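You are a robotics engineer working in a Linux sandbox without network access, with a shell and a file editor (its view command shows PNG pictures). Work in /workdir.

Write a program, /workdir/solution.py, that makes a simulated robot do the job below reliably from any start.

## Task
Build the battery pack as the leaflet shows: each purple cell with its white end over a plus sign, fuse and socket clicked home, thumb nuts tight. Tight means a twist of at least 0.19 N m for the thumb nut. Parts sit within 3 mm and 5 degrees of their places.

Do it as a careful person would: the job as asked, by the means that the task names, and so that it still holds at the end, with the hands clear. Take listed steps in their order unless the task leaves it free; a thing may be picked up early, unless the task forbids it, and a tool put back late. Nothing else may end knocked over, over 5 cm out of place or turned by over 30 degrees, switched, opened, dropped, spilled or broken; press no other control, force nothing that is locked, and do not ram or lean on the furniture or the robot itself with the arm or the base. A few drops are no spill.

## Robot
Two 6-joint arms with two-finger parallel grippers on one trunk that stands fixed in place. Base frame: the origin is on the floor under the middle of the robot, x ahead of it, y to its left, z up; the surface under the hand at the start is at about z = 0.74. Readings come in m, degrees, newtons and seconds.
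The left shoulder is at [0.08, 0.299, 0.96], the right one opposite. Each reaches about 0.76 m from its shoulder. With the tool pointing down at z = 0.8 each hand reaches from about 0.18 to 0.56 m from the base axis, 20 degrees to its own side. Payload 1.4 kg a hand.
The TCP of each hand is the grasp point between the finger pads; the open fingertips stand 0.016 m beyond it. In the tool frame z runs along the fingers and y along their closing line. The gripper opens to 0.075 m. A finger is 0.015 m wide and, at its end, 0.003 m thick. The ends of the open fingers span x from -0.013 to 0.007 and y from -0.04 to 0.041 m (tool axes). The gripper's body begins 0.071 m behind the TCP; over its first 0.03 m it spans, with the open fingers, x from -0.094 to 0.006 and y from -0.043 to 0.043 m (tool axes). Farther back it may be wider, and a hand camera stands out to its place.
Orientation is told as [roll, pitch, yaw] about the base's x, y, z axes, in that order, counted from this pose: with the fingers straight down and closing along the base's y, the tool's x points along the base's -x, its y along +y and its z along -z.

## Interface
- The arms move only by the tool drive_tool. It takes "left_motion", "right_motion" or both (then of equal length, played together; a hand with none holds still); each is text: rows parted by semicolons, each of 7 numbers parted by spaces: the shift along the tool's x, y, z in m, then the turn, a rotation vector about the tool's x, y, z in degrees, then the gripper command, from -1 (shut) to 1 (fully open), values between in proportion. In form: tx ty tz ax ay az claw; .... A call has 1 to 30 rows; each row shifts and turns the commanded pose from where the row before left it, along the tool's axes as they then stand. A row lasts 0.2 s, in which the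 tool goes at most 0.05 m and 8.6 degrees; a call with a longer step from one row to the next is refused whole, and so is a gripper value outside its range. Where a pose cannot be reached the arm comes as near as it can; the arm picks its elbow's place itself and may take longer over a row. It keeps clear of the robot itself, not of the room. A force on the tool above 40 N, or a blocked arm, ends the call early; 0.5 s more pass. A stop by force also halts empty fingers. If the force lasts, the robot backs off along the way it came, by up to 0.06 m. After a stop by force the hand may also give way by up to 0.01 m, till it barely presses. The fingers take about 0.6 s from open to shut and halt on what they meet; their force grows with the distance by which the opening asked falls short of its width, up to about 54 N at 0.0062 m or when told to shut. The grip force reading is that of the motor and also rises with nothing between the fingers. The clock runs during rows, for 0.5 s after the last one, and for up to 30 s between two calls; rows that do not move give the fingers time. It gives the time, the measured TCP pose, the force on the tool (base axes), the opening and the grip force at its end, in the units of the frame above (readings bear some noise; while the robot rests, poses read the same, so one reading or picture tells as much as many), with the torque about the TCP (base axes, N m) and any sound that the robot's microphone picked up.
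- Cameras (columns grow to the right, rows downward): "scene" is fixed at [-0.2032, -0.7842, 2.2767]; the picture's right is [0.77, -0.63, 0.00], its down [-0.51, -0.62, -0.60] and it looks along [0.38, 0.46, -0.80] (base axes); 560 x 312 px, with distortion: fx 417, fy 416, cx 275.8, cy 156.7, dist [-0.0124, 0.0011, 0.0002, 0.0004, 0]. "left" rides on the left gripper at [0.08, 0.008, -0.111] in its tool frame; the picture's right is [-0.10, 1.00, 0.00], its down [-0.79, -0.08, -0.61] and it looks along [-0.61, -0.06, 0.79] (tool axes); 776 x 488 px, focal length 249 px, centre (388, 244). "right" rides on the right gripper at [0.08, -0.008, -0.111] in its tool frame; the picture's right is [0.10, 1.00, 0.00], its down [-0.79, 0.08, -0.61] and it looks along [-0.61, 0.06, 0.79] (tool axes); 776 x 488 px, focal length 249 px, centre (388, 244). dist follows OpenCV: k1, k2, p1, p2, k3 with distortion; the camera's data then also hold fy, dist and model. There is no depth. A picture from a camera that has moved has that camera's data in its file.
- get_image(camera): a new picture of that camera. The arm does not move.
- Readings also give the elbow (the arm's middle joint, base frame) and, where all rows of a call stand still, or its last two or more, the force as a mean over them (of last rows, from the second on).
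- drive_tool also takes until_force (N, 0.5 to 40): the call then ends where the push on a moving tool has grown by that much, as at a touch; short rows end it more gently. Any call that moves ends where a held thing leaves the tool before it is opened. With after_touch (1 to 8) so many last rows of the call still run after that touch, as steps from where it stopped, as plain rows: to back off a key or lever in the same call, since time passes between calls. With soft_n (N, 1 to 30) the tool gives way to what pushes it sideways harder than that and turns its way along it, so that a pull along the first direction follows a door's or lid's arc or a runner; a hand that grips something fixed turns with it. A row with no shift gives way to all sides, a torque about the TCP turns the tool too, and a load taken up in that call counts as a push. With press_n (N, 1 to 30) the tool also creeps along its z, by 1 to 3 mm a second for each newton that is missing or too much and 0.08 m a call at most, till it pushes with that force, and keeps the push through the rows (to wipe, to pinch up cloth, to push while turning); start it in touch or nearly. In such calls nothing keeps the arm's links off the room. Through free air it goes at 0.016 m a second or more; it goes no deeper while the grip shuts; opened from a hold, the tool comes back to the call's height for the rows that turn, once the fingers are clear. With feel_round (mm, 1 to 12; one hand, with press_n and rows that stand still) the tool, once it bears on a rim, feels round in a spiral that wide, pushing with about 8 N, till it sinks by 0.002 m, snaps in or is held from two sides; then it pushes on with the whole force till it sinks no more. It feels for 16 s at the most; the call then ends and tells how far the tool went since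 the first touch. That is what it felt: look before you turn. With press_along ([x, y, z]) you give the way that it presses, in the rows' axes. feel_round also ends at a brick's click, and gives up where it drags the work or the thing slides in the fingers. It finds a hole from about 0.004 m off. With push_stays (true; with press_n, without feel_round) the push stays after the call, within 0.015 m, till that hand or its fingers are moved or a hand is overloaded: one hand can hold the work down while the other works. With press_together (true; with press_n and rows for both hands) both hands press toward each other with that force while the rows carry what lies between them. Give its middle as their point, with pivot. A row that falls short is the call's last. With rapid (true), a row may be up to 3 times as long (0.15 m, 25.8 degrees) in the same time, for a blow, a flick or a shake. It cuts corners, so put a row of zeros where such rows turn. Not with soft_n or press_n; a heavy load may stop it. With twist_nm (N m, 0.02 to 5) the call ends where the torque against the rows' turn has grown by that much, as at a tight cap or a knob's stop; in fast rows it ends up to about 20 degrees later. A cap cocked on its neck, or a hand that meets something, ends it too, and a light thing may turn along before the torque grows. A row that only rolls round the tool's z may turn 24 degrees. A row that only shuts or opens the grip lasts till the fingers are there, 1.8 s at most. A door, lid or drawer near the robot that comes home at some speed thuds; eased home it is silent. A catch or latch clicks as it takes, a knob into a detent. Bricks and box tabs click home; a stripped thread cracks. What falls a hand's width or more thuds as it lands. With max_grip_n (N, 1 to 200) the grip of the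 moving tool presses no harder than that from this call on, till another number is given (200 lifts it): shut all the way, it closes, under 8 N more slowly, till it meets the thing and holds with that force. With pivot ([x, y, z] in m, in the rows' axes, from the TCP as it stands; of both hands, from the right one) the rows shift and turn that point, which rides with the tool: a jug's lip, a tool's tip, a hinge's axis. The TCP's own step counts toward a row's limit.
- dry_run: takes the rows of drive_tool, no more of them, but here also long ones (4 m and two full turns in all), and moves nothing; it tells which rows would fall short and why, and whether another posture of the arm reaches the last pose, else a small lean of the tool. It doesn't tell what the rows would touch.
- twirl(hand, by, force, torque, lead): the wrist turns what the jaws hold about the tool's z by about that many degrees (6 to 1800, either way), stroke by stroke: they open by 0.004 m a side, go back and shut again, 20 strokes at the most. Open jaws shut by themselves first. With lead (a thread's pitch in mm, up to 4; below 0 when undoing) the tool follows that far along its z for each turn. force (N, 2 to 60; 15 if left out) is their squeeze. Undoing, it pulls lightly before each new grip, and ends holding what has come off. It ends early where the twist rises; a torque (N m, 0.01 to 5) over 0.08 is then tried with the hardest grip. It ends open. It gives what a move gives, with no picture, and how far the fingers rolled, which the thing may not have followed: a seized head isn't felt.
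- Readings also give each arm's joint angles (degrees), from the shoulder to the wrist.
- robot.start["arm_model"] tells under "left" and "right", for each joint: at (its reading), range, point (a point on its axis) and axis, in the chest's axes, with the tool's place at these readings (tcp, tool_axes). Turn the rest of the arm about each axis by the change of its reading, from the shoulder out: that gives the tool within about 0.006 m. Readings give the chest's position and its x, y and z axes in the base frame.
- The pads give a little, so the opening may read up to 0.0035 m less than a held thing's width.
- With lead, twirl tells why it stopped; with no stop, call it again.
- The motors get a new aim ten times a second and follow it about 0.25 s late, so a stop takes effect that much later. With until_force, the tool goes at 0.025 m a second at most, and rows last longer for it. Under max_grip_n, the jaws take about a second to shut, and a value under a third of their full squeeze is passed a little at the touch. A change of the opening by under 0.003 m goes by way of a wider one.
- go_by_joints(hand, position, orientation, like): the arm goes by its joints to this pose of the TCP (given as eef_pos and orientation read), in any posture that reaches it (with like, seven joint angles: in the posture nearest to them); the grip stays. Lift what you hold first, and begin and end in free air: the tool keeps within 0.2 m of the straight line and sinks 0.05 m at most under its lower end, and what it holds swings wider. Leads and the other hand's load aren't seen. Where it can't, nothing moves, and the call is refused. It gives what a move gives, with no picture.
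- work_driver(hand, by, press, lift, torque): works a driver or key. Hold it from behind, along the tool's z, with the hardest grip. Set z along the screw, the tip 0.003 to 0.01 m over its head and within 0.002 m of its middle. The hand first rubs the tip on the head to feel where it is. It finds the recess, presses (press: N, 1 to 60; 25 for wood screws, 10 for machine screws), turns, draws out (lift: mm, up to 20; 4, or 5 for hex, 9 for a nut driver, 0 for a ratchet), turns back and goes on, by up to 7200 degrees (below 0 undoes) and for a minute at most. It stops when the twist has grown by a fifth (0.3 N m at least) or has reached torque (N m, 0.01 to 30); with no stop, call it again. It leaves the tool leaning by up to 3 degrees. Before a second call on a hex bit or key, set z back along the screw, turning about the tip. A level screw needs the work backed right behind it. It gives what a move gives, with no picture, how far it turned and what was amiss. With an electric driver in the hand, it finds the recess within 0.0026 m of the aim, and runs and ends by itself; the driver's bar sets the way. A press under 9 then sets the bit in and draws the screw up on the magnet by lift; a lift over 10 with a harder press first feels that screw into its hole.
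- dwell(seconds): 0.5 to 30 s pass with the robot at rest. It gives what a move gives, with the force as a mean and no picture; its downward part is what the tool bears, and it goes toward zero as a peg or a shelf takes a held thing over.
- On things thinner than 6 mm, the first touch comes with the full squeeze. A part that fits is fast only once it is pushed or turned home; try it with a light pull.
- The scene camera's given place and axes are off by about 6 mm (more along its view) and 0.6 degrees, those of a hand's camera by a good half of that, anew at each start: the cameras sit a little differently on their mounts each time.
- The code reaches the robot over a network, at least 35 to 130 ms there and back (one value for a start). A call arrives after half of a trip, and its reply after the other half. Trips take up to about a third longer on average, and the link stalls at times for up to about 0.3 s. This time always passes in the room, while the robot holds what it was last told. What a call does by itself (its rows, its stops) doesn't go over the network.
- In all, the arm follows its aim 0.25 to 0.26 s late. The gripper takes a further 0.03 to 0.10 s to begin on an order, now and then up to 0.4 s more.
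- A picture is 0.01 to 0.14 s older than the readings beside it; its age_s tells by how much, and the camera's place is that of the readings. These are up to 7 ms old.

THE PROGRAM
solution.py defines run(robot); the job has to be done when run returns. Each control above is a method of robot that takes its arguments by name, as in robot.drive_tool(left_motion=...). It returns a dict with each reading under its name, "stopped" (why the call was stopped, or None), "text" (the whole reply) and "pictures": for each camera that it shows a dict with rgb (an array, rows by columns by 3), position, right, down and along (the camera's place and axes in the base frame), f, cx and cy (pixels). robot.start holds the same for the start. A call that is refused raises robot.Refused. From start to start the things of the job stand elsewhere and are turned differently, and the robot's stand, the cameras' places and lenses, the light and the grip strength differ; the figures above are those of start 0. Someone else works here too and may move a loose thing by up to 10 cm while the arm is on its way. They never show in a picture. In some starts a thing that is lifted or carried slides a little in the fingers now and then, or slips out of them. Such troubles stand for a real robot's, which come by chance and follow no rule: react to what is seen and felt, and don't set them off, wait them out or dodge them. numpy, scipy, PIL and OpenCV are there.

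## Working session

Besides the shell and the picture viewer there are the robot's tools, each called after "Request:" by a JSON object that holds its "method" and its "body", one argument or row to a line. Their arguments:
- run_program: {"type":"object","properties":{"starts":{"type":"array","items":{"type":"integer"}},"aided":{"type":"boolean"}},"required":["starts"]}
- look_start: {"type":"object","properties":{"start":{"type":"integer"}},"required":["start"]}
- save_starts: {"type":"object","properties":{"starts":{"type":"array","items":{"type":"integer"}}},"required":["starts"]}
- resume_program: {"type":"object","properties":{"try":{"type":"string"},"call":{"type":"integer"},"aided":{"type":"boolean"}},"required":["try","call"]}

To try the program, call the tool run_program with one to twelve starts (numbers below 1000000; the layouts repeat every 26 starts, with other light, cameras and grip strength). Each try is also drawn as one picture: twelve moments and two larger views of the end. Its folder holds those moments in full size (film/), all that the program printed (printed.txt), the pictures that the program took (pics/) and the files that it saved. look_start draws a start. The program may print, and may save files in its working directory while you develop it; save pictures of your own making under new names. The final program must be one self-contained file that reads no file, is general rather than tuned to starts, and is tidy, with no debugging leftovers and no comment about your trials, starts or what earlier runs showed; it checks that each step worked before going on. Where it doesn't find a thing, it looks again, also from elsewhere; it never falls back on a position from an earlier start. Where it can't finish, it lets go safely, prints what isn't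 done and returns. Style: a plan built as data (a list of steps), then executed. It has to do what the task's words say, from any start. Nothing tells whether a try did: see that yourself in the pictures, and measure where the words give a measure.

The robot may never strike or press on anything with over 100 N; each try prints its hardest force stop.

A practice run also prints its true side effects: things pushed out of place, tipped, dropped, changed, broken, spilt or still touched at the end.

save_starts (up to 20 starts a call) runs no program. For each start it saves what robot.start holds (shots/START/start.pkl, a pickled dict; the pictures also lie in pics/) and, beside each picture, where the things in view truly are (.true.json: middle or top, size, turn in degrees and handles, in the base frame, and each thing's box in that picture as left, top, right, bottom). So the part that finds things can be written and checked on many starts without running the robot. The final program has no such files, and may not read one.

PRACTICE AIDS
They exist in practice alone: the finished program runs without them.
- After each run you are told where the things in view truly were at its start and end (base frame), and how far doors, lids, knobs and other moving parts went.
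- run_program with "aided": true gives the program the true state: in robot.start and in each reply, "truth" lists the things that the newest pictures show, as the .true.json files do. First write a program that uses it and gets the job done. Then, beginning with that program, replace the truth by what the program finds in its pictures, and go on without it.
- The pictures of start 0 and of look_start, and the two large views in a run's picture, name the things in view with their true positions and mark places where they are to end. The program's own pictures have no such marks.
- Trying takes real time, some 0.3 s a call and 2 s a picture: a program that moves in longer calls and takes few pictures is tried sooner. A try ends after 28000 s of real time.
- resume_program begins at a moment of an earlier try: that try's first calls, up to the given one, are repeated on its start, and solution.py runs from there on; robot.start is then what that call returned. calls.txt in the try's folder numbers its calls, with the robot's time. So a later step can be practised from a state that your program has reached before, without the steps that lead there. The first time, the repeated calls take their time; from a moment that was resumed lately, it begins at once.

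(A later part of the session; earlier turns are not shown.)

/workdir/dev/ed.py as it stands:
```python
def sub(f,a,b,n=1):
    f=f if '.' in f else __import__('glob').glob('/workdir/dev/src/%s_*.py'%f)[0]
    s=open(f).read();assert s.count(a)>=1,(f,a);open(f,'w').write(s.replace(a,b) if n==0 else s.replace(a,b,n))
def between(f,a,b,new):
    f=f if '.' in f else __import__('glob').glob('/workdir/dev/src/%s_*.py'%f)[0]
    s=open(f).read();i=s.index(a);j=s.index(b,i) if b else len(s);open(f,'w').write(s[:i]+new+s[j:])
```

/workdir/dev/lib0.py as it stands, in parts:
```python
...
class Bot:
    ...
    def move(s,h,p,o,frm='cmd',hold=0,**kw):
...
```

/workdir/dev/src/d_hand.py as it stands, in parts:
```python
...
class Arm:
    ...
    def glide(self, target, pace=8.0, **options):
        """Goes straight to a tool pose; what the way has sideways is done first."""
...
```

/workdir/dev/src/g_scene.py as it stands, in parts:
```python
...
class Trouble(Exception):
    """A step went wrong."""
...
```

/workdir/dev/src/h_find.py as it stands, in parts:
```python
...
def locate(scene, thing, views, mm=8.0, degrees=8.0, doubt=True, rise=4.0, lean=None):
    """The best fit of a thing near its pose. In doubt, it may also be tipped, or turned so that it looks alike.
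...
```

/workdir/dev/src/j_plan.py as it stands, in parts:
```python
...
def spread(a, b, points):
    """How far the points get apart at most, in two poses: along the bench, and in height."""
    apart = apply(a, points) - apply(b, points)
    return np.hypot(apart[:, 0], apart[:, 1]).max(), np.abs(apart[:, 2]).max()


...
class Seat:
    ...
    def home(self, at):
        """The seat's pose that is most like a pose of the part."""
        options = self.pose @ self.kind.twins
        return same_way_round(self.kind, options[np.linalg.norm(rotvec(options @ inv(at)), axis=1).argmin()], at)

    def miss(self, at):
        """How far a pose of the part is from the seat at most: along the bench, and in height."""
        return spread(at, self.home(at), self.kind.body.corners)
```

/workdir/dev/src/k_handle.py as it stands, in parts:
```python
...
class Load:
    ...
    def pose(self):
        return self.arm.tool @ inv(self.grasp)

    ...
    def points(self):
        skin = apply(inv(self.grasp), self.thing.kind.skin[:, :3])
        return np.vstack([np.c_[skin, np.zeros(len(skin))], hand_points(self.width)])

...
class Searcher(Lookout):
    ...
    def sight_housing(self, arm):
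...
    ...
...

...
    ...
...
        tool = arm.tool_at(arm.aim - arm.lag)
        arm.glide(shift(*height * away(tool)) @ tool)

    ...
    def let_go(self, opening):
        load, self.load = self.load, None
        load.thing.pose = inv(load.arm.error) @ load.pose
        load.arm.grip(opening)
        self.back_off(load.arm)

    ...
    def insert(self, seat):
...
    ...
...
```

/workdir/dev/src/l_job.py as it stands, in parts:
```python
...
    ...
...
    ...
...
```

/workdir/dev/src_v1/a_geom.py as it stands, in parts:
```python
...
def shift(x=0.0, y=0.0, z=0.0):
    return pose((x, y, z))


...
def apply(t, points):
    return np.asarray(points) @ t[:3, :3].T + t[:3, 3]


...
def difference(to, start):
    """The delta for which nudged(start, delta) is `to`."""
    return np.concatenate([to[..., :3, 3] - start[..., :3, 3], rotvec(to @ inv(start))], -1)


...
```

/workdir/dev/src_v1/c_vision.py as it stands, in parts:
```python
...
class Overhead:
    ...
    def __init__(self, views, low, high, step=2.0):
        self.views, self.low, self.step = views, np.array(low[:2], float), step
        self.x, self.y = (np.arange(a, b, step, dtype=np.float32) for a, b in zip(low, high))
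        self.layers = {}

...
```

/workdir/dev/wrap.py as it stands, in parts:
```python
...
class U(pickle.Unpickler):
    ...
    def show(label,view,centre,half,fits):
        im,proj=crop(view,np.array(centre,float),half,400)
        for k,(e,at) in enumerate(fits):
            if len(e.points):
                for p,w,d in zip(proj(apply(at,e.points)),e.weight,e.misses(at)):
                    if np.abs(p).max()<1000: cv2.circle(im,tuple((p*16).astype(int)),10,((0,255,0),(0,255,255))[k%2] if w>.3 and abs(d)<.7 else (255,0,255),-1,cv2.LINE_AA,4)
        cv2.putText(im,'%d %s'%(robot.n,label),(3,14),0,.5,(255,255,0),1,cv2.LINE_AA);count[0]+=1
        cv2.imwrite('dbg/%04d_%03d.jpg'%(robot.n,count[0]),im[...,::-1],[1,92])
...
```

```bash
        """A picture, placed by what it shows of the housing. Notes the arm's error as it now stands."""
        view = arm.look()
        others = self.scene.around(self.housing.place, 180, [self.housing, self.load and self.load.thing])
        others = [(shape, arm.error @ at) for shape, at in others]
        others += [(self.load.thing.kind.shape, self.load.pose)] if self.load else []
        fits = []
        for x, y in ((0, 0), (4, 0), (-4, 0), (0, 5), (0, -5)):
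            guess = shift(x, y) @ arm.error @ self.housing.pose
            prior = moved_to(stiffness(3, 0.6), arm.tool[:3, 3], guess[:3, 3])
            fits.append(Fit([view], HOUSING, guess, prior, others, (7, 4, 2.5, 1.5), 700))
            if fits[-1].share > 0.6 * arm.sharpness:
                break
        fit = max(fits, key=lambda fit: fit.share)
        if fit.support > 60 and fit.share > 0.4 * arm.sharpness:
            arm.error = fit.pose @ inv(self.housing.pose)
        log("    housing", fit.share, fit.count, len(fits), "err", difference(arm.error @ arm.tool, arm.tool) * [1, 1, 1, 57, 57, 57])  # dev
        view.fit = fit; fit.pose = inv(arm.error) @ fit.pose  # dev
        view.camera = inv(arm.error) @ view.camera
        return view

    def views_of(self, place, count, spots):
        """Pictures of a place from different sides, by the arm that is best placed."""
        offers = []
        for arm in self.arms:
            joints, cameras = self.scene.viewpoints(arm, place, spots)
            if len(joints):
                ways = cameras[:, :3, 3] - place
                costs = np.log(np.linalg.norm(ways, axis=1)) + 2.5 * np.maximum(0.72 - unit(ways)[:, 2], 0)
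                offers.append((np.sort(costs)[:25].mean() - 0.02 * np.log(len(costs)) - 0.05 * (arm is self.working),
                               arm, joints, unit(ways), costs))
        if not offers:
            return []
        _, arm, joints, ways, costs = min(offers, key=lambda offer: offer[0])
        views = []
        for _ in range(count):
            i = (costs + np.abs(joints - arm.joints).max(1) / 500).argmin()
            costs = costs + 0.8 * np.exp(-np.sum((ways - ways[i]) ** 2, 1) / 0.35)
            self.go(arm, joints[i])
            arm.error = np.eye(4)
            views.append(self.sight_housing(arm) if self.over_housing(place) else arm.look())
        return views

    def over_housing(self, place):
        return self.housing.distance([[*place[:2], JIG_LIFT]])[0] < 0

    def match(self, thing, views, area, hints=()):
        """Takes for the thing's pose the one that fits the views best: a hint, or one anywhere in the area."""
        def options():
            yield from (Thing(thing.kind, at) for at in hints)
            overhead = Overhead(views, *area)
            yield from guesses(scene, overhead, thing.kind, 1, (0,) if thing.kind is LID else RESTING_LEVELS)

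        scene = copy.copy(self.scene)
        scene.things = [other for other in scene.things if other is not thing]
        fits = [other for other in rate(scene, views, options(), 1) if not clash(other, scene.things)] if views else []
        best = max(fits, key=lambda other: other.score, default=Thing(thing.kind, thing.pose))
        log("  match", thing.kind.name, thing.score, "->", np.round([f.score for f in fits], 2).tolist(), difference(best.pose, thing.pose) * [1, 1, 1, 57, 57, 57])  # dev
        [show("match %.2f" % best.score, v, best.place, 20 + 0.5 * thing.kind.size.max(), [(Edges(v, thing.kind.shape, best.pose, scene.around(best.place, 100), 300), best.pose)]) for v in best_views(views, best.place, 3)]  # dev
        if best.score > FAINT_SCORE:
            thing.pose = best.pose
        thing.score = best.score
        return best.score

    def look_closely(self, thing, hints=()):
        """Looks at a thing's place from near by. Gives how well the thing is seen there."""
        reach = 35 + thing.kind.size.max() / 2
        views = self.views_of(thing.place + 60 * (reach > 85) * Z, 3, CLOSE_SPOTS)
        return self.match(thing, views, (thing.place - reach, thing.place + reach), [*hints, thing.pose])

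    def search(self, thing):
        """Looks for a thing round its last place, then over the whole bench."""
        if thing in self.scene.things:
            views = self.views_of(thing.place * [1, 1, 0], 5, HIGH_SPOTS)
            if self.match(thing, views, (thing.place - 220, thing.place + 220)) > FAINT_SCORE:
                if self.look_closely(thing) > FAIR_SCORE:
                    return
            self.scene.things.remove(thing)
        self.searches += 1
        views = [view for arm in sorted(self.arms, key=lambda arm: arm is not self.working) for view in self.sweep(
            arm, NEAR_ROWS + FAR_ROWS, self.scene.corner[0] + WORK_DEPTH, 70 * np.sin(2 * self.searches))]
        if self.match(thing, views, self.area) > FAINT_SCORE:
            self.scene.things.append(thing)
            if self.look_closely(thing) > FAINT_SCORE:
                return
            self.scene.things.remove(thing)
        raise Trouble("the %s is not to be found" % thing.kind.name)

    def make_sure(self, thing):
        """Finds out just how a thing lies, wherever it is."""
        if thing.score < FAINT_SCORE or self.look_closely(thing) < FAIR_SCORE:
            self.search(thing)
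        thing.sure = True


class Handler(Searcher):
    """Takes things, leaves them, presses and screws them."""

    def hover(self, arm, tool, opening=None):
        """Comes down to a tool pose from wherever the arm is: with its load, or with its fingers that wide."""
        above = self.scene.raised(arm, arm.model.clip(arm.joints_for(tool)), tool[2, 3] + RUN_UP)
        if self.load:
            self.go(arm, above, 0, self.load.points, [self.load.thing])
        else:
            self.go(arm, above, opening)
        arm.error = np.eye(4)
        if not arm.glide(tool):
            raise Trouble("the hand met something: %s" % arm.stopped)
        arm.learn_lag(1.0)

    @staticmethod
    def settle(arm, tool, points, within, up=Z):
        """Comes to a tool pose exactly. The joints stick, so each try comes down anew and mends the last one's miss."""
        for _ in range(2):
            if not (arm.glide(shift(*RUN_UP * up) @ tool, 12) and arm.glide(tool, until_force=GUARD_N)):
                raise Trouble("the hand met something: %s" % arm.stopped)
            arm.learn_lag(0.7)
            sideways, height = spread(arm.tool, tool, points)
            log("    settle", sideways, height)  # dev
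            if sideways < within and height < 2.5 * within:
                break

    @staticmethod
    def back_off(arm, height=HOVER):
        tool = arm.tool_at(arm.aim - arm.lag)
        arm.glide(shift(*height * away(tool)) @ tool)

    # ------------------------------------------------------------ taking

    def take(self, move):
        arm, thing, kind = move.arm, move.thing, move.thing.kind
        tool = thing.pose @ move.turned @ move.grasp
        tips = grid((-5, 5), (-move.opening / 2, move.opening / 2), TIP)
        self.hover(arm, shift(*HOVER * away(tool)) @ tool, move.opening)
        view, thing.sure = arm.look(), False
        fit = locate(self.scene, thing, [view], 4, 4, False, 1.6, 0.4)
        change = difference(fit.pose, thing.pose)
        log("    hover", fit.score, fit.count, change * [1, 1, 1, 57, 57, 57])  # dev
        show("hover %.2f" % fit.score, view, tool[:3, 3] + 12 * tool[:3, 2], 15 + 0.4 * kind.size.max(), [(fit.edges[0], fit.own[0])])  # dev
        if fit.score < FAINT_SCORE or np.linalg.norm(change[:3]) > 10:
            thing.score = fit.score
            raise Trouble("the %s is not where it was" % kind.name)
        tool = same_way_round(kind, fit.pose, thing.pose) @ move.turned @ move.grasp
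        self.settle(arm, shift(*14 * away(tool)) @ tool, tips, 0.25 * (move.opening - move.width) / 2, away(tool))
        arm.glide(tool, until_force=GUARD_N)
        miss = (inv(tool) @ arm.tool)[:3, 3]
        log("    down", difference(arm.tool, tool) * [1, 1, 1, 57, 57, 57], arm.force)  # dev
        if arm.tool[2, 3] - tool[2, 3] > 4:
            self.back_off(arm)
            raise Trouble("the fingers don't get round the %s" % kind.name)
        self.load = Load(arm, thing, shift(*move.grasp[:3, [0, 2]] @ miss[[0, 2]]) @ move.grasp, move.width)
        if move.askew and kind in PLATES:
            arm.grip(0, max_grip_n=PINCH_N)
            log("    pinch", arm.gap)  # dev
            arm.glide(shift(z=14) @ tool, 5, until_force=GUARD_N)
            log("    pinch", arm.gap, arm.force)  # dev
        arm.grip(0, max_grip_n=200)
        log("    gap", arm.gap, "of", move.width)  # dev
        if not (move.askew or self.load.held):
            self.let_go(move.opening)
            raise Trouble("the fingers did not get hold of the %s" % kind.name)
        self.back_off(arm)
        self.load.check()

    # ------------------------------------------------------------ leaving

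    def choose_release(self, poses, costs):
        """The best of the poses to let the load go in, as it is now held; and how far to open there."""
        load = self.load
        held = Grasps(load.grasp[None], np.array([load.width]), np.zeros(1))
        station = Station(self.scene, [load.arm], held, poses, costs, LEAVING_MARGINS, [load.thing], leeway=0.7)
        station.check_best(0, 0)
        if station.least[0, 0] == np.inf:
            raise Trouble("the %s can't be set down as it is held" % load.thing.kind.name)
        p = station.costs[0, :, 0].argmin()
        return station.poses[p], station.checked[p, 0]

    def let_go(self, opening):
        load, self.load = self.load, None
        load.thing.pose = inv(load.arm.error) @ load.pose
        load.arm.grip(opening)
        self.back_off(load.arm)

    def put_away(self, planned=None):
        """Leaves the load at a spare place: the planned one if it can; at the worst, tipped as it is held."""
        load, arm, kind = self.load, self.load.arm, self.load.thing.kind
        poses, costs = spare_places(self.scene, load.thing, load.pose[:3, 3] if planned is None else planned[:3, 3])
        tipped = np.array([pose(at[:3, 3], turn(Z, 15 * (k % 7 - 3))[:3, :3] @ load.pose[:3, :3])
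                           for k, at in enumerate(poses[:100])])
        tipped[:, 2, 3] = -(tipped[:, 2, :3] @ kind.body.corners.T).min(1)
        poses, costs = np.r_[poses, tipped], np.r_[costs, costs[:100] + 15]
        if planned is not None:
            poses, costs = np.r_[poses, [planned]], np.r_[costs, -6]
        at, _ = self.choose_release(poses, costs)
        for _ in range(2):
            self.hover(arm, shift(z=HOVER) @ at @ load.grasp)
            load.check()
            view = arm.look()
            fit = load.measure(view, self.scene.around(at[:3, 3], 100, [load.thing]))
            show("spare %.2f" % fit.score, view, load.pose[:3, 3], 20 + 0.5 * kind.size.max(), [(fit.edges[0], fit.pose)])  # dev
            if max(spread(load.pose, shift(z=HOVER) @ at, kind.body.corners)) < 10:
                break
            at, _ = self.choose_release(poses, costs)
        arm.glide(shift(z=-0.5) @ at @ load.grasp, 6, until_force=GUARD_N)
        self.let_go(min(load.width + 9, FULL_GAP))
        load.thing.pose = squared_up(kind, at)
        load.thing.sure = min(np.linalg.norm(tipped_by(kind, at, rest)) for rest in kind.rests) < 0.05

    def measure_load(self, seat):
        """Looks at the load and the housing together. Gives the load's pose in the scene."""
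        load, arm = self.load, self.load.arm
        load.check()
        view = self.sight_housing(arm)
        fit = load.measure(view, self.scene.around(seat.place, 60 + seat.kind.size.max() / 2, [load.thing]))
        show("load %.2f h%.2f" % (fit.score, view.fit.share), view, apply(inv(arm.error) @ arm.tool, (0, 0, 20)), 35 + 0.25 * seat.kind.size.max(), [(fit.edges[0], fit.pose), (view.fit.edges[0], view.fit.pose)])  # dev
        return inv(arm.error) @ load.pose

    def line_up(self, seat):
        """Brings the load just over its seat. Gives the pose to let it go in, and how far to open there."""
        load, arm = self.load, self.load.arm
        within = 1.0 + seat.kind.size.max() / 300
        release, opening = self.choose_release(*seat.options())
        self.hover(arm, seat.stops(release)[0] @ load.grasp)
        for attempt in range(4):
            now = self.measure_load(seat)
            poses, costs = seat.options()
            apart = np.linalg.norm(difference(poses, release) * [1, 1, 0, 30, 30, 30], axis=1)
            release, opening = self.choose_release(poses, costs + np.minimum(apart, 1) + apart / 10)
            first = seat.stops(release)[0]
            miss = spread(now, first, seat.kind.body.corners)
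            log("  line-up", miss[0], miss[1], "release", difference(release, seat.home(release)) * [1, 1, 1, 57, 57, 57], opening)  # dev
            if miss[0] < within * (1 + attempt / 3) and miss[1] < 3 * within or attempt == 3:
                return release, opening
            if miss[0] > 15:
                self.hover(arm, first @ load.grasp)
            else:
                self.settle(arm, arm.error @ first @ load.grasp, load.corners, within)

    def wiggle(self, reach, degrees, depth=4.0):
        """Bears down lightly on what the load has met, and moves it round in widening loops."""
        load, arm = self.load, self.load.arm
        tool, middle = arm.tool_at(arm.aim - arm.lag), load.pose[:3, 3]
        tool[2, 3] = arm.tool[2, 3] - depth
        k = np.arange(56)
        size = np.minimum(1, np.minimum((k + 4) / 40, (55 - k) / 6))
        tools = [shift(*middle + reach * s * np.array([np.cos(a), np.sin(a), 0])) @ turn(Z, degrees * s * np.sin(0.43 * a))
                 @ shift(*-middle) @ tool for s, a in zip(size, k * np.pi / 4)]
        arm.glide(tool)
        arm.send(arm.model.clip(arm.joints_for(np.array(tools))) + arm.lag)
        log("    wiggle", arm.tool[2, 3] - tool[2, 3] - depth, arm.force)  # dev

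    def lower(self, at):
        """Lowers the load toward a pose, but stops once it is held up. Gives by how much the hand stays above."""
        arm = self.load.arm
        tool = arm.error @ at @ self.load.grasp
        drop = arm.tool_at(arm.aim - arm.lag)[2, 3] - tool[2, 3]
        for rest in np.linspace(drop, 0, int(max(drop, 0) / 11) + 2)[1:]:
            free = arm.glide(shift(z=rest) @ tool, 5, until_force=GUARD_N)
            log("    down", rest, difference(arm.tool, shift(z=rest) @ tool) * [1, 1, 1, 57, 57, 57], arm.force)  # dev
            if not free or arm.tool[2, 3] > tool[2, 3] + rest + 4:
                break
        self.load.check()
        return arm.tool[2, 3] - tool[2, 3]

    def is_in(self, seat, release):
        """Whether a picture shows the load as low as it should be."""
        now = self.measure_load(seat)
        rise = (apply(now, seat.kind.body.corners) - apply(release, seat.kind.body.corners))[:, 2].max()
        log("  inserted", rise, difference(now, release) * [1, 1, 1, 57, 57, 57])  # dev
        return rise < 3.6 + 2.5 * seat.snaps + seat.kind.size.max() / 130

    def work_in(self, seat, release):
        """Takes the lined-up load down to the pose for letting go. Tells whether it got there."""
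        for stop in seat.stops(release)[1:-1]:
            if self.lower(stop) > 4:
                break
        last = seat.stops(release)[-1] if len(seat.way) > 1 else release
        for reach in (0, 3.5, 5.5):
            if reach:
                self.wiggle(reach, min(reach * 60 / seat.kind.size.max(), 4))
            if self.lower(last) < 4 and self.is_in(seat, release):
                return True
        return False

    def feel_in(self, seat, release):
        """Lets the lined-up load find its way in by touch, and pushes it home. Tells whether it got there."""
        arm, clicks = self.load.arm, self.load.arm.clicks
        self.lower(release)
        arm.feel(seat.push, 4)
        log("    felt", arm.clicks - clicks, arm.force)  # dev
        return self.is_in(seat, release) or seat.snaps and arm.clicks > clicks

    def insert(self, seat):
        """Brings the load into its seat and lets it go."""
        for _ in range(3):
            release, opening = self.line_up(seat)
            if (self.feel_in if seat.push else self.work_in)(seat, release):
                return self.let_go(opening)
            self.back_off(self.load.arm, seat.entry)
        raise Trouble("the %s does not go in" % seat.name)

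    # ------------------------------------------------------------ pressing and screwing

    def press(self, thing, force):
        """Presses a part down with the shut fingertips: in its middle, or toward its higher end."""
        kind = thing.kind
        spots = apply(thing.pose, np.outer((0, -0.27, 0.27), kind.size * (kind.size > 50) * (kind.size == kind.size.max())))
        spot = spots[(spots[:, 2] + (1, 0, 0)).argmax()]
        eye = inv(thing.pose) @ shift(*spot + 100 * Z)
        top = spot + Z * (100 - min(kind.body.cast(eye[:3, 3], -eye[None, :3, 2])[0][0], 100))
        tools = np.array([tool_pose((0, 0, 5 * np.sin(np.radians(forward))), yaw, forward) @ shift(z=-TIP)
                          for yaw in range(-180, 180, 10) for forward in range(0, 51, 10)])
        tips = Grasps(tools, np.zeros(len(tools)), np.zeros(len(tools)))
        cost, a, g = best_grasp(Station(self.scene, self.arms, tips, [shift(*top)], [0], (0.1,), [thing], leeway=1.0))
        if cost == np.inf:
            raise Trouble("no finger gets at the %s" % kind.name)
        arm, tool = self.arms[a], shift(*top) @ tools[g]
        self.hover(arm, shift(z=20) @ tool, 0)
        self.sight_housing(arm)
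        self.settle(arm, shift(z=8) @ arm.error @ tool, [TIP * Z], 1.0)
        arm.glide(shift(z=-8 - force / 2) @ arm.error @ tool, 4, until_force=force)
        log("  pressed", difference(arm.tool, arm.error @ tool)[:3], arm.force)  # dev
        self.back_off(arm)

    def best_stroke(self, nut):
        """The arm and the tool poses for the longest easy clockwise stroke round a nut."""
        offers = []
        for arm, forward in itertools.product(self.arms, range(0, 56, 5)):
            yaws = heading(nut.place - arm.model.foot) + np.arange(120, -121, -STROKE_STEP)
            tools = np.array([tool_pose(nut.place + 2.6 * Z, yaw, forward) @ shift(z=3.5 - TIP) for yaw in yaws])
            joints = arm.joints_for(tools)
            easy = (arm.model.slack(joints) > 6) & (arm.model.slack(arm.joints_for(shift(z=LIFT) @ tools)) > 0)
            easy[easy] = self.scene.clearance(shift(z=-4) @ tools[easy], hand_points(STROKE_GAP), [nut]) > 2
            for good, run in itertools.groupby(range(len(yaws)), easy.__getitem__):
                run = list(run)
                if good and len(run) > 6:
                    strain = np.maximum(35 - joints[run, 2].min(), 0)
                    offers.append((STROKE_STEP * len(run) - 0.5 * forward - 2 * strain, arm, tools[run]))
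        if not offers:
            raise Trouble("no hand can turn the nut")
        return max(offers, key=lambda offer: offer[0])[1:]

    @staticmethod
    def twist(arm, place):
        """The torque with which a nut at that place resists the hand."""
        return arm.moment[2] + np.cross(arm.tool[:3, 3] - place, arm.force)[2] / 1000

    def screw_down(self, nut, thread):
        """Runs a nut down stroke by stroke. Once it stops, it is drawn tight in small steps; gives the torque."""
        arm, tools = self.best_stroke(nut)
        self.hover(arm, shift(z=HOVER) @ tools[0], STROKE_GAP)
        fit = locate(self.scene, nut, [self.sight_housing(arm)], 1.5, 2, False, 1.0, 0.4)
        place = apply(arm.error, fit.pose[:3, 3] if fit.score > FAIR_SCORE else nut.place)
        log("  stroke", arm.side, len(tools), np.degrees(np.arccos(-tools[0, 2, 2])), fit.score, fit.pose[:3, 3] - nut.place)  # dev
        tools, turned, tightenings, torque = shift(*place - nut.place) @ tools, 0.0, 0, 0.0
        self.settle(arm, shift(z=12) @ tools[0], [TIP * Z], 1.5)
        arm.glide(tools[0], until_force=GUARD_N)
        while turned < 360 * (thread / PITCH + 4) and tightenings < 4:
            stroke = shift(z=-min(turned / 360 * PITCH, thread)) @ tools
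            joints = arm.joints_for(stroke)
            arm.grip(0, max_grip_n=TURNING_N + 8 * max(tightenings - 1, 0))
            if not 21 < arm.gap < 28:
                break
            if tightenings:
                for step in joints[1:9]:
                    arm.follow(step, 15)
                    torque = max(torque, self.twist(arm, place))
                    log("    twist", self.twist(arm, place))  # dev
                    if torque > TIGHT_NM:
                        break
            else:
                arm.follow(joints, 40, twist_nm=0.15)
            snug = arm.stopped or self.twist(arm, place) > 0.2 or torque > 0.2
            reached = np.linalg.norm(joints - arm.joints, axis=1).argmin()
            turned, tightenings = turned + STROKE_STEP * reached, tightenings + 1 if snug else 0
            log("    turned", turned, arm.gap, self.twist(arm, place), difference(arm.tool, stroke[reached])[:3], arm.force)  # dev
            arm.grip(STROKE_GAP)
            if torque > TIGHT_NM:
                break
            if arm.astray:
                arm.get_bearings()
            arm.follow(joints[reached::-1], 40)
            arm.learn_lag(0.7)
            if np.linalg.norm(arm.tool[:3, 3] - stroke[0, :3, 3]) > 3:
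                arm.follow(joints[0])
        arm.grip(STROKE_GAP, max_grip_n=200)
        self.back_off(arm)
        nut.pose = shift(z=-min(turned / 360 * PITCH, thread)) @ nut.pose
        return torque
''')
sub('k','''    def check(self):
        if not self.width - 6 < self.arm.gap < self.width + 2.5 or self.arm.gap < 0.8:
''','''    @property
    def held(self):
        return max(self.width - 6, 0.8) < self.arm.gap < self.width + 2.5

    def check(self):
        if not self.held:
''')
sub('k','''CLOSE_SPOTS = ((60, 0, 10), (50, 0, 50), (30, 0, 100), (0, 0, 170))
''','''# Where a thing is in the tool's frame, when it is looked at from near by or from high up.
CLOSE_SPOTS = ((60, 0, 10), (50, 0, 50), (30, 0, 100), (0, 0, 170))
HIGH_SPOTS = ((40, 0, 140), (20, 0, 200), (-20, 0, 280))
RESTING_LEVELS = (0, 9, 21, 33, 45)
FAINT_SCORE, FAIR_SCORE = 0.4, 0.5
''')
sub('k','DEPTH_DOUBT = 4.0\n','''DEPTH_DOUBT = 4.0
PITCH = 1.0
STROKE_GAP, STROKE_STEP = 44.0, 5
TURNING_N = 26.0
# The reading at which a nut counts as tight: 0.19 N m, the joints' friction, and a margin.
TIGHT_NM = 0.36
''')
E
cat > src/l_job.py <<'E'
from k_handle import *  # dev

# ---------------------------------------------------------------- the job

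TRIES = 12


def build_plan(housing, plus_sides):
    """The leaflet's steps, as the seats to fill in their order."""
    seat = functools.partial(Seat, housing)

    def plate_seat(kind, side, leans, pivot):
        """A plate goes in with one end first, is drawn to the end wall, and then to its side wall."""
        way = ((-4 * side, -5, 45, -3), (-4 * side, -5, 30.5, -3), (-4 * side, 3, 30.5, -3),
               (-4 * side, 2, 16, 0), (2.5 * side, 1.5, 16, 0), (1.5 * side, 1, 0, 0))
        return seat(kind.name, kind, (36.6 * side, 40.45, 23.6), 0, 27, grid(0, (0, 2, 4, 7)), leans, pivot, way)

    cell_drops = np.vstack([grid(0, (2, 4, 6, 8, 10)), grid((-2, 2), (5, 8)), grid((-4, 4), 8.5)])
    return [
        plate_seat(BLUE_PLATE, 1, (0, 3, 6, 9, 12), (-2.6, 0, -16)),
        plate_seat(RED_PLATE, -1, (0, 2.5, 5), (-2.6, 0, 6)),
        *(seat("cell %d" % (i + 1), CELL, (0, CELL_YS[i], 16.8), 90 - 90 * plus_sides[i], 32, cell_drops)
          for i in (0, 7, 1, 6, 2, 5, 3, 4)),
        seat("bar", BAR, (0, 42.2, 33.4), 0, 15, grid(0, (0, 2, 4)), (0, 3, 6, 9), (0, 0, -6.9)),
        seat("fuse", FUSE, (-22.2, -74.4, 25), 0, 11, grid(0, (0, 2, 4, 6)), (0, 3, 6), (0, 0, -10), push=25, snaps=True),
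        seat("socket", SOCKET, (-30.8, -103.75, 23.5), 0, 22, grid(0, (0, 3, 6)), (0, 3), push=25, snaps=True),
        seat("board", BOARD, (18, -94.45, 29.5), 0, 10, grid(0, (0, 2)), push=4),
        seat("lid", LID, (0, 0, 49), 0, 17, grid(0, (0, 2)), (0, 3, 6, 9), (-27, 0, -6.5)),
        *(seat("thumb nut %d" % (i + 1), NUT, (*stud, 59.3), 0, 8, push=6, thread=6.1)
          for i, stud in enumerate(STUDS[[0, 3, 1, 2]]))]


class Assembler(Handler):
    """Carries out the steps of the plan, checks each, and mends what went wrong."""

    def __init__(self, robot):
        super().__init__(robot)
        self.placed, self.current = [], None

    def loose(self):
        return [thing for thing in self.scene.things if thing.kind.holds and thing not in self.placed]

    def in_the_way(self, thing, reach):
        """The loose things within reach of a thing, the nearest first."""
        gaps = [(thing.distance(apply(other.pose, other.kind.skin[:, :3])).min(), other)
                for other in self.loose() if other is not thing]
        return [other for gap, other in sorted(gaps, key=lambda pair: pair[0]) if gap < reach]

    def next_move(self, seat):
        """The next move toward filling a seat; it may be one that clears something away. None: look first."""
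        things = sorted((thing for thing in self.loose() if thing.kind is seat.kind), key=lambda thing: (
            thing is not self.current, np.linalg.norm(thing.place - seat.place)))
        if not things or not things[0].sure:
            self.make_sure(things[0] if things else Thing(seat.kind, seat.pose))
            return None
        things = things[:1 if things[0] is self.current else 4]
        blockers = [other for other in self.in_the_way(things[0], 2.5) if other.place[2] > things[0].place[2] + 4
                    and np.linalg.norm(tipped_by(other.kind, other.pose, other.kind.rests[0])) > 0.08]
        if not blockers:
            try:
                return plan_move(self.scene, self.arms, things, seat)
            except Crowded:
                blockers = self.in_the_way(things[0], 45)
        for blocker in blockers:
            with contextlib.suppress(Trouble):
                return plan_move(self.scene, self.arms, [blocker])
        things[0].sure = False
        raise Trouble("the %s can't be reached" % seat.kind.name)

    def fetch(self, seat):
        """Gets a part for the seat into a hand, in a grasp with which it can be put in."""
        for _ in range(12):
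            move = self.next_move(seat)
            if move and not move.thing.sure:
                self.make_sure(move.thing)
            elif move:
                self.current = move.thing
                self.take(move)
                if move.spare is None:
                    return move.thing
                self.put_away(move.spare)
        raise Trouble("no grasp takes the %s to its place" % seat.kind.name)

    def is_seated(self, seat, thing):
        """Looks whether a part sits in its seat: from where the hand is and, in doubt, from several sides."""
        def sits():
            sideways, height = seat.miss(thing.pose)
            log("  seat", thing.score, "miss", sideways, height, difference(thing.pose, seat.home(thing.pose)) * [1, 1, 1, 57, 57, 57])  # dev
            return sideways < 5.5 and height < 2.6 + seat.kind.size.max() / 200

        view, left, thing.pose = self.sight_housing(self.working), thing.pose, seat.home(thing.pose)
        fit = locate(self.scene, thing, [view], 1.2, 2, seat.kind in (CELL, SOCKET), 4, 4)
        show("seat %.2f" % fit.score, view, seat.place, 25 + 0.45 * seat.kind.size.max(), [(fit.edges[0], fit.own[0])])  # dev
        home, thing.pose, thing.score = thing.pose, fit.pose, fit.score
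        if sits() and thing.score > FAIR_SCORE + 0.05:
            return True
        thing.pose = left
        thing.sure = self.look_closely(thing, [home]) > FAIR_SCORE
        return sits() and thing.score > FAINT_SCORE

    def bed_in(self, seat, thing, clicks):
        """Checks a part that has been left in its seat; presses it if it stands proud or has not clicked home."""
        for force in (25, 38, None) if seat.snaps else (10, 20, None):
            seated = self.is_seated(seat, thing)
            if seated and (not seat.snaps or sum(arm.clicks for arm in self.arms) > clicks):
                return
            sideways, height = seat.miss(thing.pose)
            if not force or thing.score < FAINT_SCORE or sideways > 7 or height > seat.entry / 2 + 2:
                raise Trouble("the %s does not sit in its place" % seat.name)
            self.press(thing, force)

    def tighten(self, seat, nut):
        """Screws a nut down till it is tight, and checks that it has come down on the lid."""
        nut.pose, down = seat.pose, copy.copy(seat)
        down.pose = shift(z=-seat.thread) @ seat.pose
        for _ in range(3):
            torque = self.screw_down(nut, nut.place[2] - down.pose[2, 3])
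            if self.is_seated(down, nut) and torque > TIGHT_NM:
                return
            if down.miss(nut.pose)[0] > 5.5 or nut.score < FAINT_SCORE:
                raise Trouble("the %s has come off its stud" % seat.name)
        raise Stuck("the %s does not get tight" % seat.name)

    def recover(self):
        """After a trouble: puts away what the hand still holds, or notes where it fell."""
        if self.current:
            self.current.failures += 1
        if self.load and self.load.arm.gap > 0.8:
            with contextlib.suppress(Trouble):
                self.back_off(self.load.arm)
                self.put_away()
        if self.load:
            thing = self.load.thing
            self.let_go(min(self.load.arm.gap + 9, FULL_GAP))
            thing.pose, thing.score, thing.sure = pose(thing.place * [1, 1, 0]) @ thing.kind.rests[0], 0.0, False

    def fill(self, seat):
        """Does one step of the plan."""
        self.current = None
        for _ in range(TRIES):
            try:
                thing, clicks = self.fetch(seat), sum(arm.clicks for arm in self.arms)
                self.insert(seat)
                self.bed_in(seat, thing, clicks)
                if seat.thread:
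                    self.tighten(seat, thing)
                if seat.kind not in (NUT, *PLATES):
                    thing.pose = seat.home(thing.pose)
                self.placed.append(thing)
                return
            except Trouble as trouble:
                print("%s: %s" % (seat.name, trouble))
                log("TROUBLE", trouble)  # dev
                self.recover()
        raise Stuck("the %s could not be put in" % seat.name)


def run(robot):
    assembler, plan = Assembler(robot), None
    try:
        plus_sides = assembler.survey()
        plan = build_plan(assembler.housing.pose, plus_sides)
        for seat in plan:
            assembler.fill(seat)
        print("The battery pack is built.")
    except (Trouble, Stuck, robot.Refused) as reason:
        undone = ", ".join(seat.name for seat in plan[len(assembler.placed):]) if plan else "all steps"
        print("Stopped, as %s. Not done: %s." % (reason, undone))
    with contextlib.suppress(Trouble, robot.Refused):
        assembler.recover()
        assembler.park()
E
python - <<'E'
from ed import *
sub('g','''class Thing:''','''class Stuck(Exception):
    """Trying again won't help."""


class Thing:''')
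E
cat > main.py <<'E'
"""dev runner: the job with checkpoints, truth in the log, and resuming"""
from s2 import *
from l_job import *
def truth(R,kind,near):
    key={'lid':'lid','bar':'bar','blue plate':'plate','red plate':'plate'}.get(kind.name,kind.name)
    T=[(np.array(t['centre'])*1e3-[0,0,740],t.get('yaw'),t.get('tilt')) for t in (R.truth or []) if key in t['name']]
    return min(T,key=lambda t:np.linalg.norm(t[0]-near),default=None)
def start(robot):
    n=0;path=None
    if robot.start['clock']>1:
        R=json.load(open('/workdir/dev/resume.json'));path=min(list(R)[::-1],key=lambda f:round(abs(R[f]-robot.start["clock"]),1));n=int(path.split('ck_')[1].split('_')[0])
    robot=Recorder(robot,n);install(robot)
    if not path: w=Assembler(robot);w.plus=w.survey();w.views=None;log('plus',w.plus);return w
    w=load_state(path,robot);w.__class__=Assembler
    for k,v in dict(placed=[],current=None,searches=0,plus=PLUS_SIDES).items(): w.__dict__.setdefault(k,v)
    for t in w.scene.things: t.__dict__.setdefault('failures',0);t.__dict__.setdefault('sure',t.score>.75 and t.kind not in(FUSE,SOCKET,BOARD))
    for a in w.arms: a.robot=robot;a.read(robot.start)
    return w
def run(robot,skip=(),last=99):
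    w=start(robot);R=w.arms[0].robot
    try:
        plan=[s for s in build_plan(w.housing.pose,w.plus)]
        w.step=getattr(w,'step',0)
        while w.step<min(len(plan),last):
            seat=plan[w.step]
            if w.step not in skip:
                checkpoint(w,seat.name);w.fill(seat);log('truth',truth(R,seat.kind,seat.place),'seat',seat.place)
            w.step+=1
        w.park();print('done')
    except Exception: log(traceback.format_exc());print(traceback.format_exc()[-300:])
    checkpoint(w,'end');import resource;log('mem',resource.getrusage(0).ru_maxrss//1000)
E
python -c "import main"; python -m pyflakes src/*.py 2>/dev/null | grep -v "import \*\|may be undefined" | head
cat > ../solution.py <<'E'
import sys; sys.path.insert(0,'/workdir/dev')
from main import run
E
```

```text
(no output)
```

```bash
cd /workdir/dev; export OMP_NUM_THREADS=1 OPENBLAS_NUM_THREADS=1; python - <<'E'
from ed import *
sub('c',"for a, b in zip(low, high))","for a, b in zip(low[:2], high))")
sub('k','''                for step in joints[1:9]:''','''                torque = 0.0
                for step in joints[1:9]:''')
sub('l',"self.placed, self.current = [], None","self.placed, self.current, self.heard = [], None, 0")
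sub('l','''    def loose(self):''','''    @property
    def clicks(self):
        """The clicks since a part was last taken."""
        return sum(arm.clicks for arm in self.arms) - self.heard

    def loose(self):''')
sub('l','''        """Gets a part for the seat into a hand, in a grasp with which it can be put in."""
        for _ in range(12):
''','''        """Gets a part for the seat into a hand, in a grasp with which it can be put in; unless it lies there already."""
        for _ in range(12):
            thing = self.current
            if thing and thing.kind is seat.kind and thing.sure and thing.failures % 2 and seat.holds(thing.pose):
                return thing
''')
sub('l',"                self.current = move.thing\n","                self.current, self.heard = move.thing, self.heard + self.clicks\n")
between('l','    def is_seated','    def tighten','''    def is_seated(self, seat, thing):
        """Looks whether a part sits in its seat: from where the hand is and, in doubt, from several sides."""
        view, left, thing.pose = self.sight_housing(self.working), thing.pose, seat.home(thing.pose)
        fit = locate(self.scene, thing, [view], 1.2, 2, seat.kind in (CELL, SOCKET), 4, 4)
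        show("seat %.2f" % fit.score, view, seat.place, 25 + 0.45 * seat.kind.size.max(), [(fit.edges[0], fit.own[0])])  # dev
        log("  seat", fit.score, "miss", *seat.miss(fit.pose), difference(fit.pose, seat.home(fit.pose)) * [1, 1, 1, 57, 57, 57])  # dev
        if seat.holds(fit.pose) and fit.score > FAIR_SCORE + 0.05:
            thing.pose, thing.score = fit.pose, fit.score
            return True
        home, thing.pose = thing.pose, left
        thing.sure = self.look_closely(thing, [home]) > FAIR_SCORE
        log("  seat", thing.score, "miss", *seat.miss(thing.pose), difference(thing.pose, seat.home(thing.pose)) * [1, 1, 1, 57, 57, 57])  # dev
        return seat.holds(thing.pose) and thing.score > FAINT_SCORE

    def bed_in(self, seat, thing):
        """Checks a part that has been left in its seat; presses it if it stands proud or has not clicked home."""
        for force in (25, 38, None) if seat.snaps else (10, 20, None):
            seated = self.is_seated(seat, thing)
            if self.clicks and (seated or thing.score < FAIR_SCORE) if seat.snaps else seated:
                return
            sideways, height = seat.miss(thing.pose)
            if not force or thing.score < FAINT_SCORE or sideways > 7 or height > seat.entry / 2 + 2:
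                raise Trouble("the %s does not sit in its place" % seat.name)
            self.press(thing, force)

''')
between('l','        if self.load and self.load.arm.gap > 0.8:','    def fill','''        if self.load and self.load.arm.gap > 0.8:
            try:
                self.back_off(self.load.arm)
                self.put_away()
            except Trouble:
                self.touch_down()
        if self.load:
            thing = self.load.thing
            self.let_go(min(self.load.arm.gap + 9, FULL_GAP))
            thing.pose, thing.score, thing.sure = pose(thing.place * [1, 1, 0]) @ thing.kind.rests[0], 0.0, False

''')
sub('l','''                thing, clicks = self.fetch(seat), sum(arm.clicks for arm in self.arms)
                self.insert(seat)
                self.bed_in(seat, thing, clicks)
''','''                thing = self.fetch(seat)
                if self.load:
                    self.insert(seat)
                self.bed_in(seat, thing)
''')
sub('k','''    def put_away(self''','''    def touch_down(self):
        """Lowers the load, if it is still held, till it meets what is under it."""
        load, arm = self.load, self.load.arm
        if arm.gap > 0.8:
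            arm.glide(shift(z=-apply(arm.tool, load.points[:, :3])[:, 2].min()) @ arm.tool, 6, until_force=8)

    def put_away(self''')
sub('j','''        return spread(at, self.home(at), self.kind.body.corners)
''','''        return spread(at, self.home(at), self.kind.body.corners)

    def holds(self, at):
        sideways, height = self.miss(at)
        return sideways < 5.5 and height < 2.6 + self.kind.size.max() / 200
''')
sub('main.py',"searches=0,","searches=0,heard=0,")
E
cat > ../solution.py <<'E'
import sys; sys.path.insert(0,'/workdir/dev')
import main
def run(robot): main.run(robot,skip=(3,4,5,6,7,8,9),last=16)
E
```

```text
(no output)
```

Request:
{"method": "resume_program", "body": {
  "try": "018_start7",
  "call": 86,
  "aided": true
}}

```text
start 7: the program ran to its end; ended at 2274 s after 1065 calls; force stops 0; side effects: none; picture: runs/028_start7/film.png
truly, at the start (base frame, m): battery cell middle [0.408, 0.227, 0.753], turned 89.0 degrees; battery cell middle [0.382, 0.186, 0.753], turned -92.0 degrees; battery cell middle [0.38, 0.144, 0.753], turned -92.0 degrees; battery cell middle [0.379, 0.102, 0.753], turned -92.0 degrees; battery cell middle [0.214, 0.241, 0.749], turned -167.0 degrees; battery cell middle [0.302, 0.188, 0.753], turned -92.0 degrees; battery cell middle [0.3, 0.146, 0.753], turned -92.0 degrees; battery cell middle [0.299, 0.104, 0.753], turned -92.0 degrees; contact plate middle [0.493, 0.174, 0.761], turned -100.0 degrees; contact plate middle [0.537, 0.167, 0.761], turned -100.0 degrees; control board middle [0.575, -0.526, 0.75], turned 125.0 degrees; hold-down bar middle [0.274, -0.416, 0.747], turned 81.0 degrees; pack lid middle [0.332, -0.112, 0.759], turned -90.0 degrees; fuse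 middle [0.475, -0.486, 0.75], turned 95.0 degrees; output socket middle [0.61, -0.609, 0.756], turned -57.0 degrees; thumb nut middle [0.44, -0.316, 0.748], turned 19.0 degrees
truly, at the end (base frame, m): battery cell middle [0.408, 0.231, 0.753], turned 89.0 degrees; battery cell middle [0.382, 0.189, 0.753], turned -91.0 degrees; battery cell middle [0.381, 0.146, 0.753], turned -91.0 degrees; battery cell middle [0.469, -0.017, 0.759], turned -90.0 degrees; battery cell middle [0.214, 0.241, 0.749], turned -167.0 degrees; battery cell middle [0.302, 0.191, 0.753], turned -91.0 degrees; battery cell middle [0.301, 0.148, 0.753], turned -91.0 degrees; battery cell middle [0.3, 0.107, 0.753], turned -91.0 degrees; contact plate middle [0.433, -0.094, 0.766], turned -90.0 degrees; contact plate middle [0.504, -0.094, 0.766], turned -90.0 degrees; control board middle [0.575, -0.526, 0.75], turned 125.0 degrees; hold-down bar middle [0.469, -0.092, 0.776], turned -90.0 degrees; pack lid middle [0.332, -0.112, 0.759], turned -90.0 degrees; fuse middle [0.475, -0.486, 0.75], turned 95.0 degrees; output socket middle [0.61, -0.609, 0.756], turned -57.0 degrees; thumb nut middle [0.44, -0.316, 0.748], turned 19.0 degrees
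blue plate: the blue plate does not go in
blue plate: the blue plate does not go in
red plate: the red plate does not go in
red plate: the red plate does not go in
cell 1: the cell 1 does not go in
bar: the bar does not sit in its place
bar: the bar can't be reached
bar: the bar can't be reached
bar: the bar is not where it was
bar: the bar is not where it was
bar: the bar is not to be found
bar: the bar is not to be found
bar: the bar is not to be found
bar: the bar is not to be found
bar: the bar is not to be found
bar: the bar is not to be found
bar: the bar is not to be found
n
    checkpoint(w,seat.name);w.fill(seat);log('truth',truth(R,seat.kind,seat.place),'seat',seat.place)
                            ~~~~~~^^^^^^
  File "/workdir/dev/src/l_job.py", line 163, in fill
    raise Stuck("the %s could not be put in" % seat.name)
g_scene.Stuck: the bar could not be put in
```

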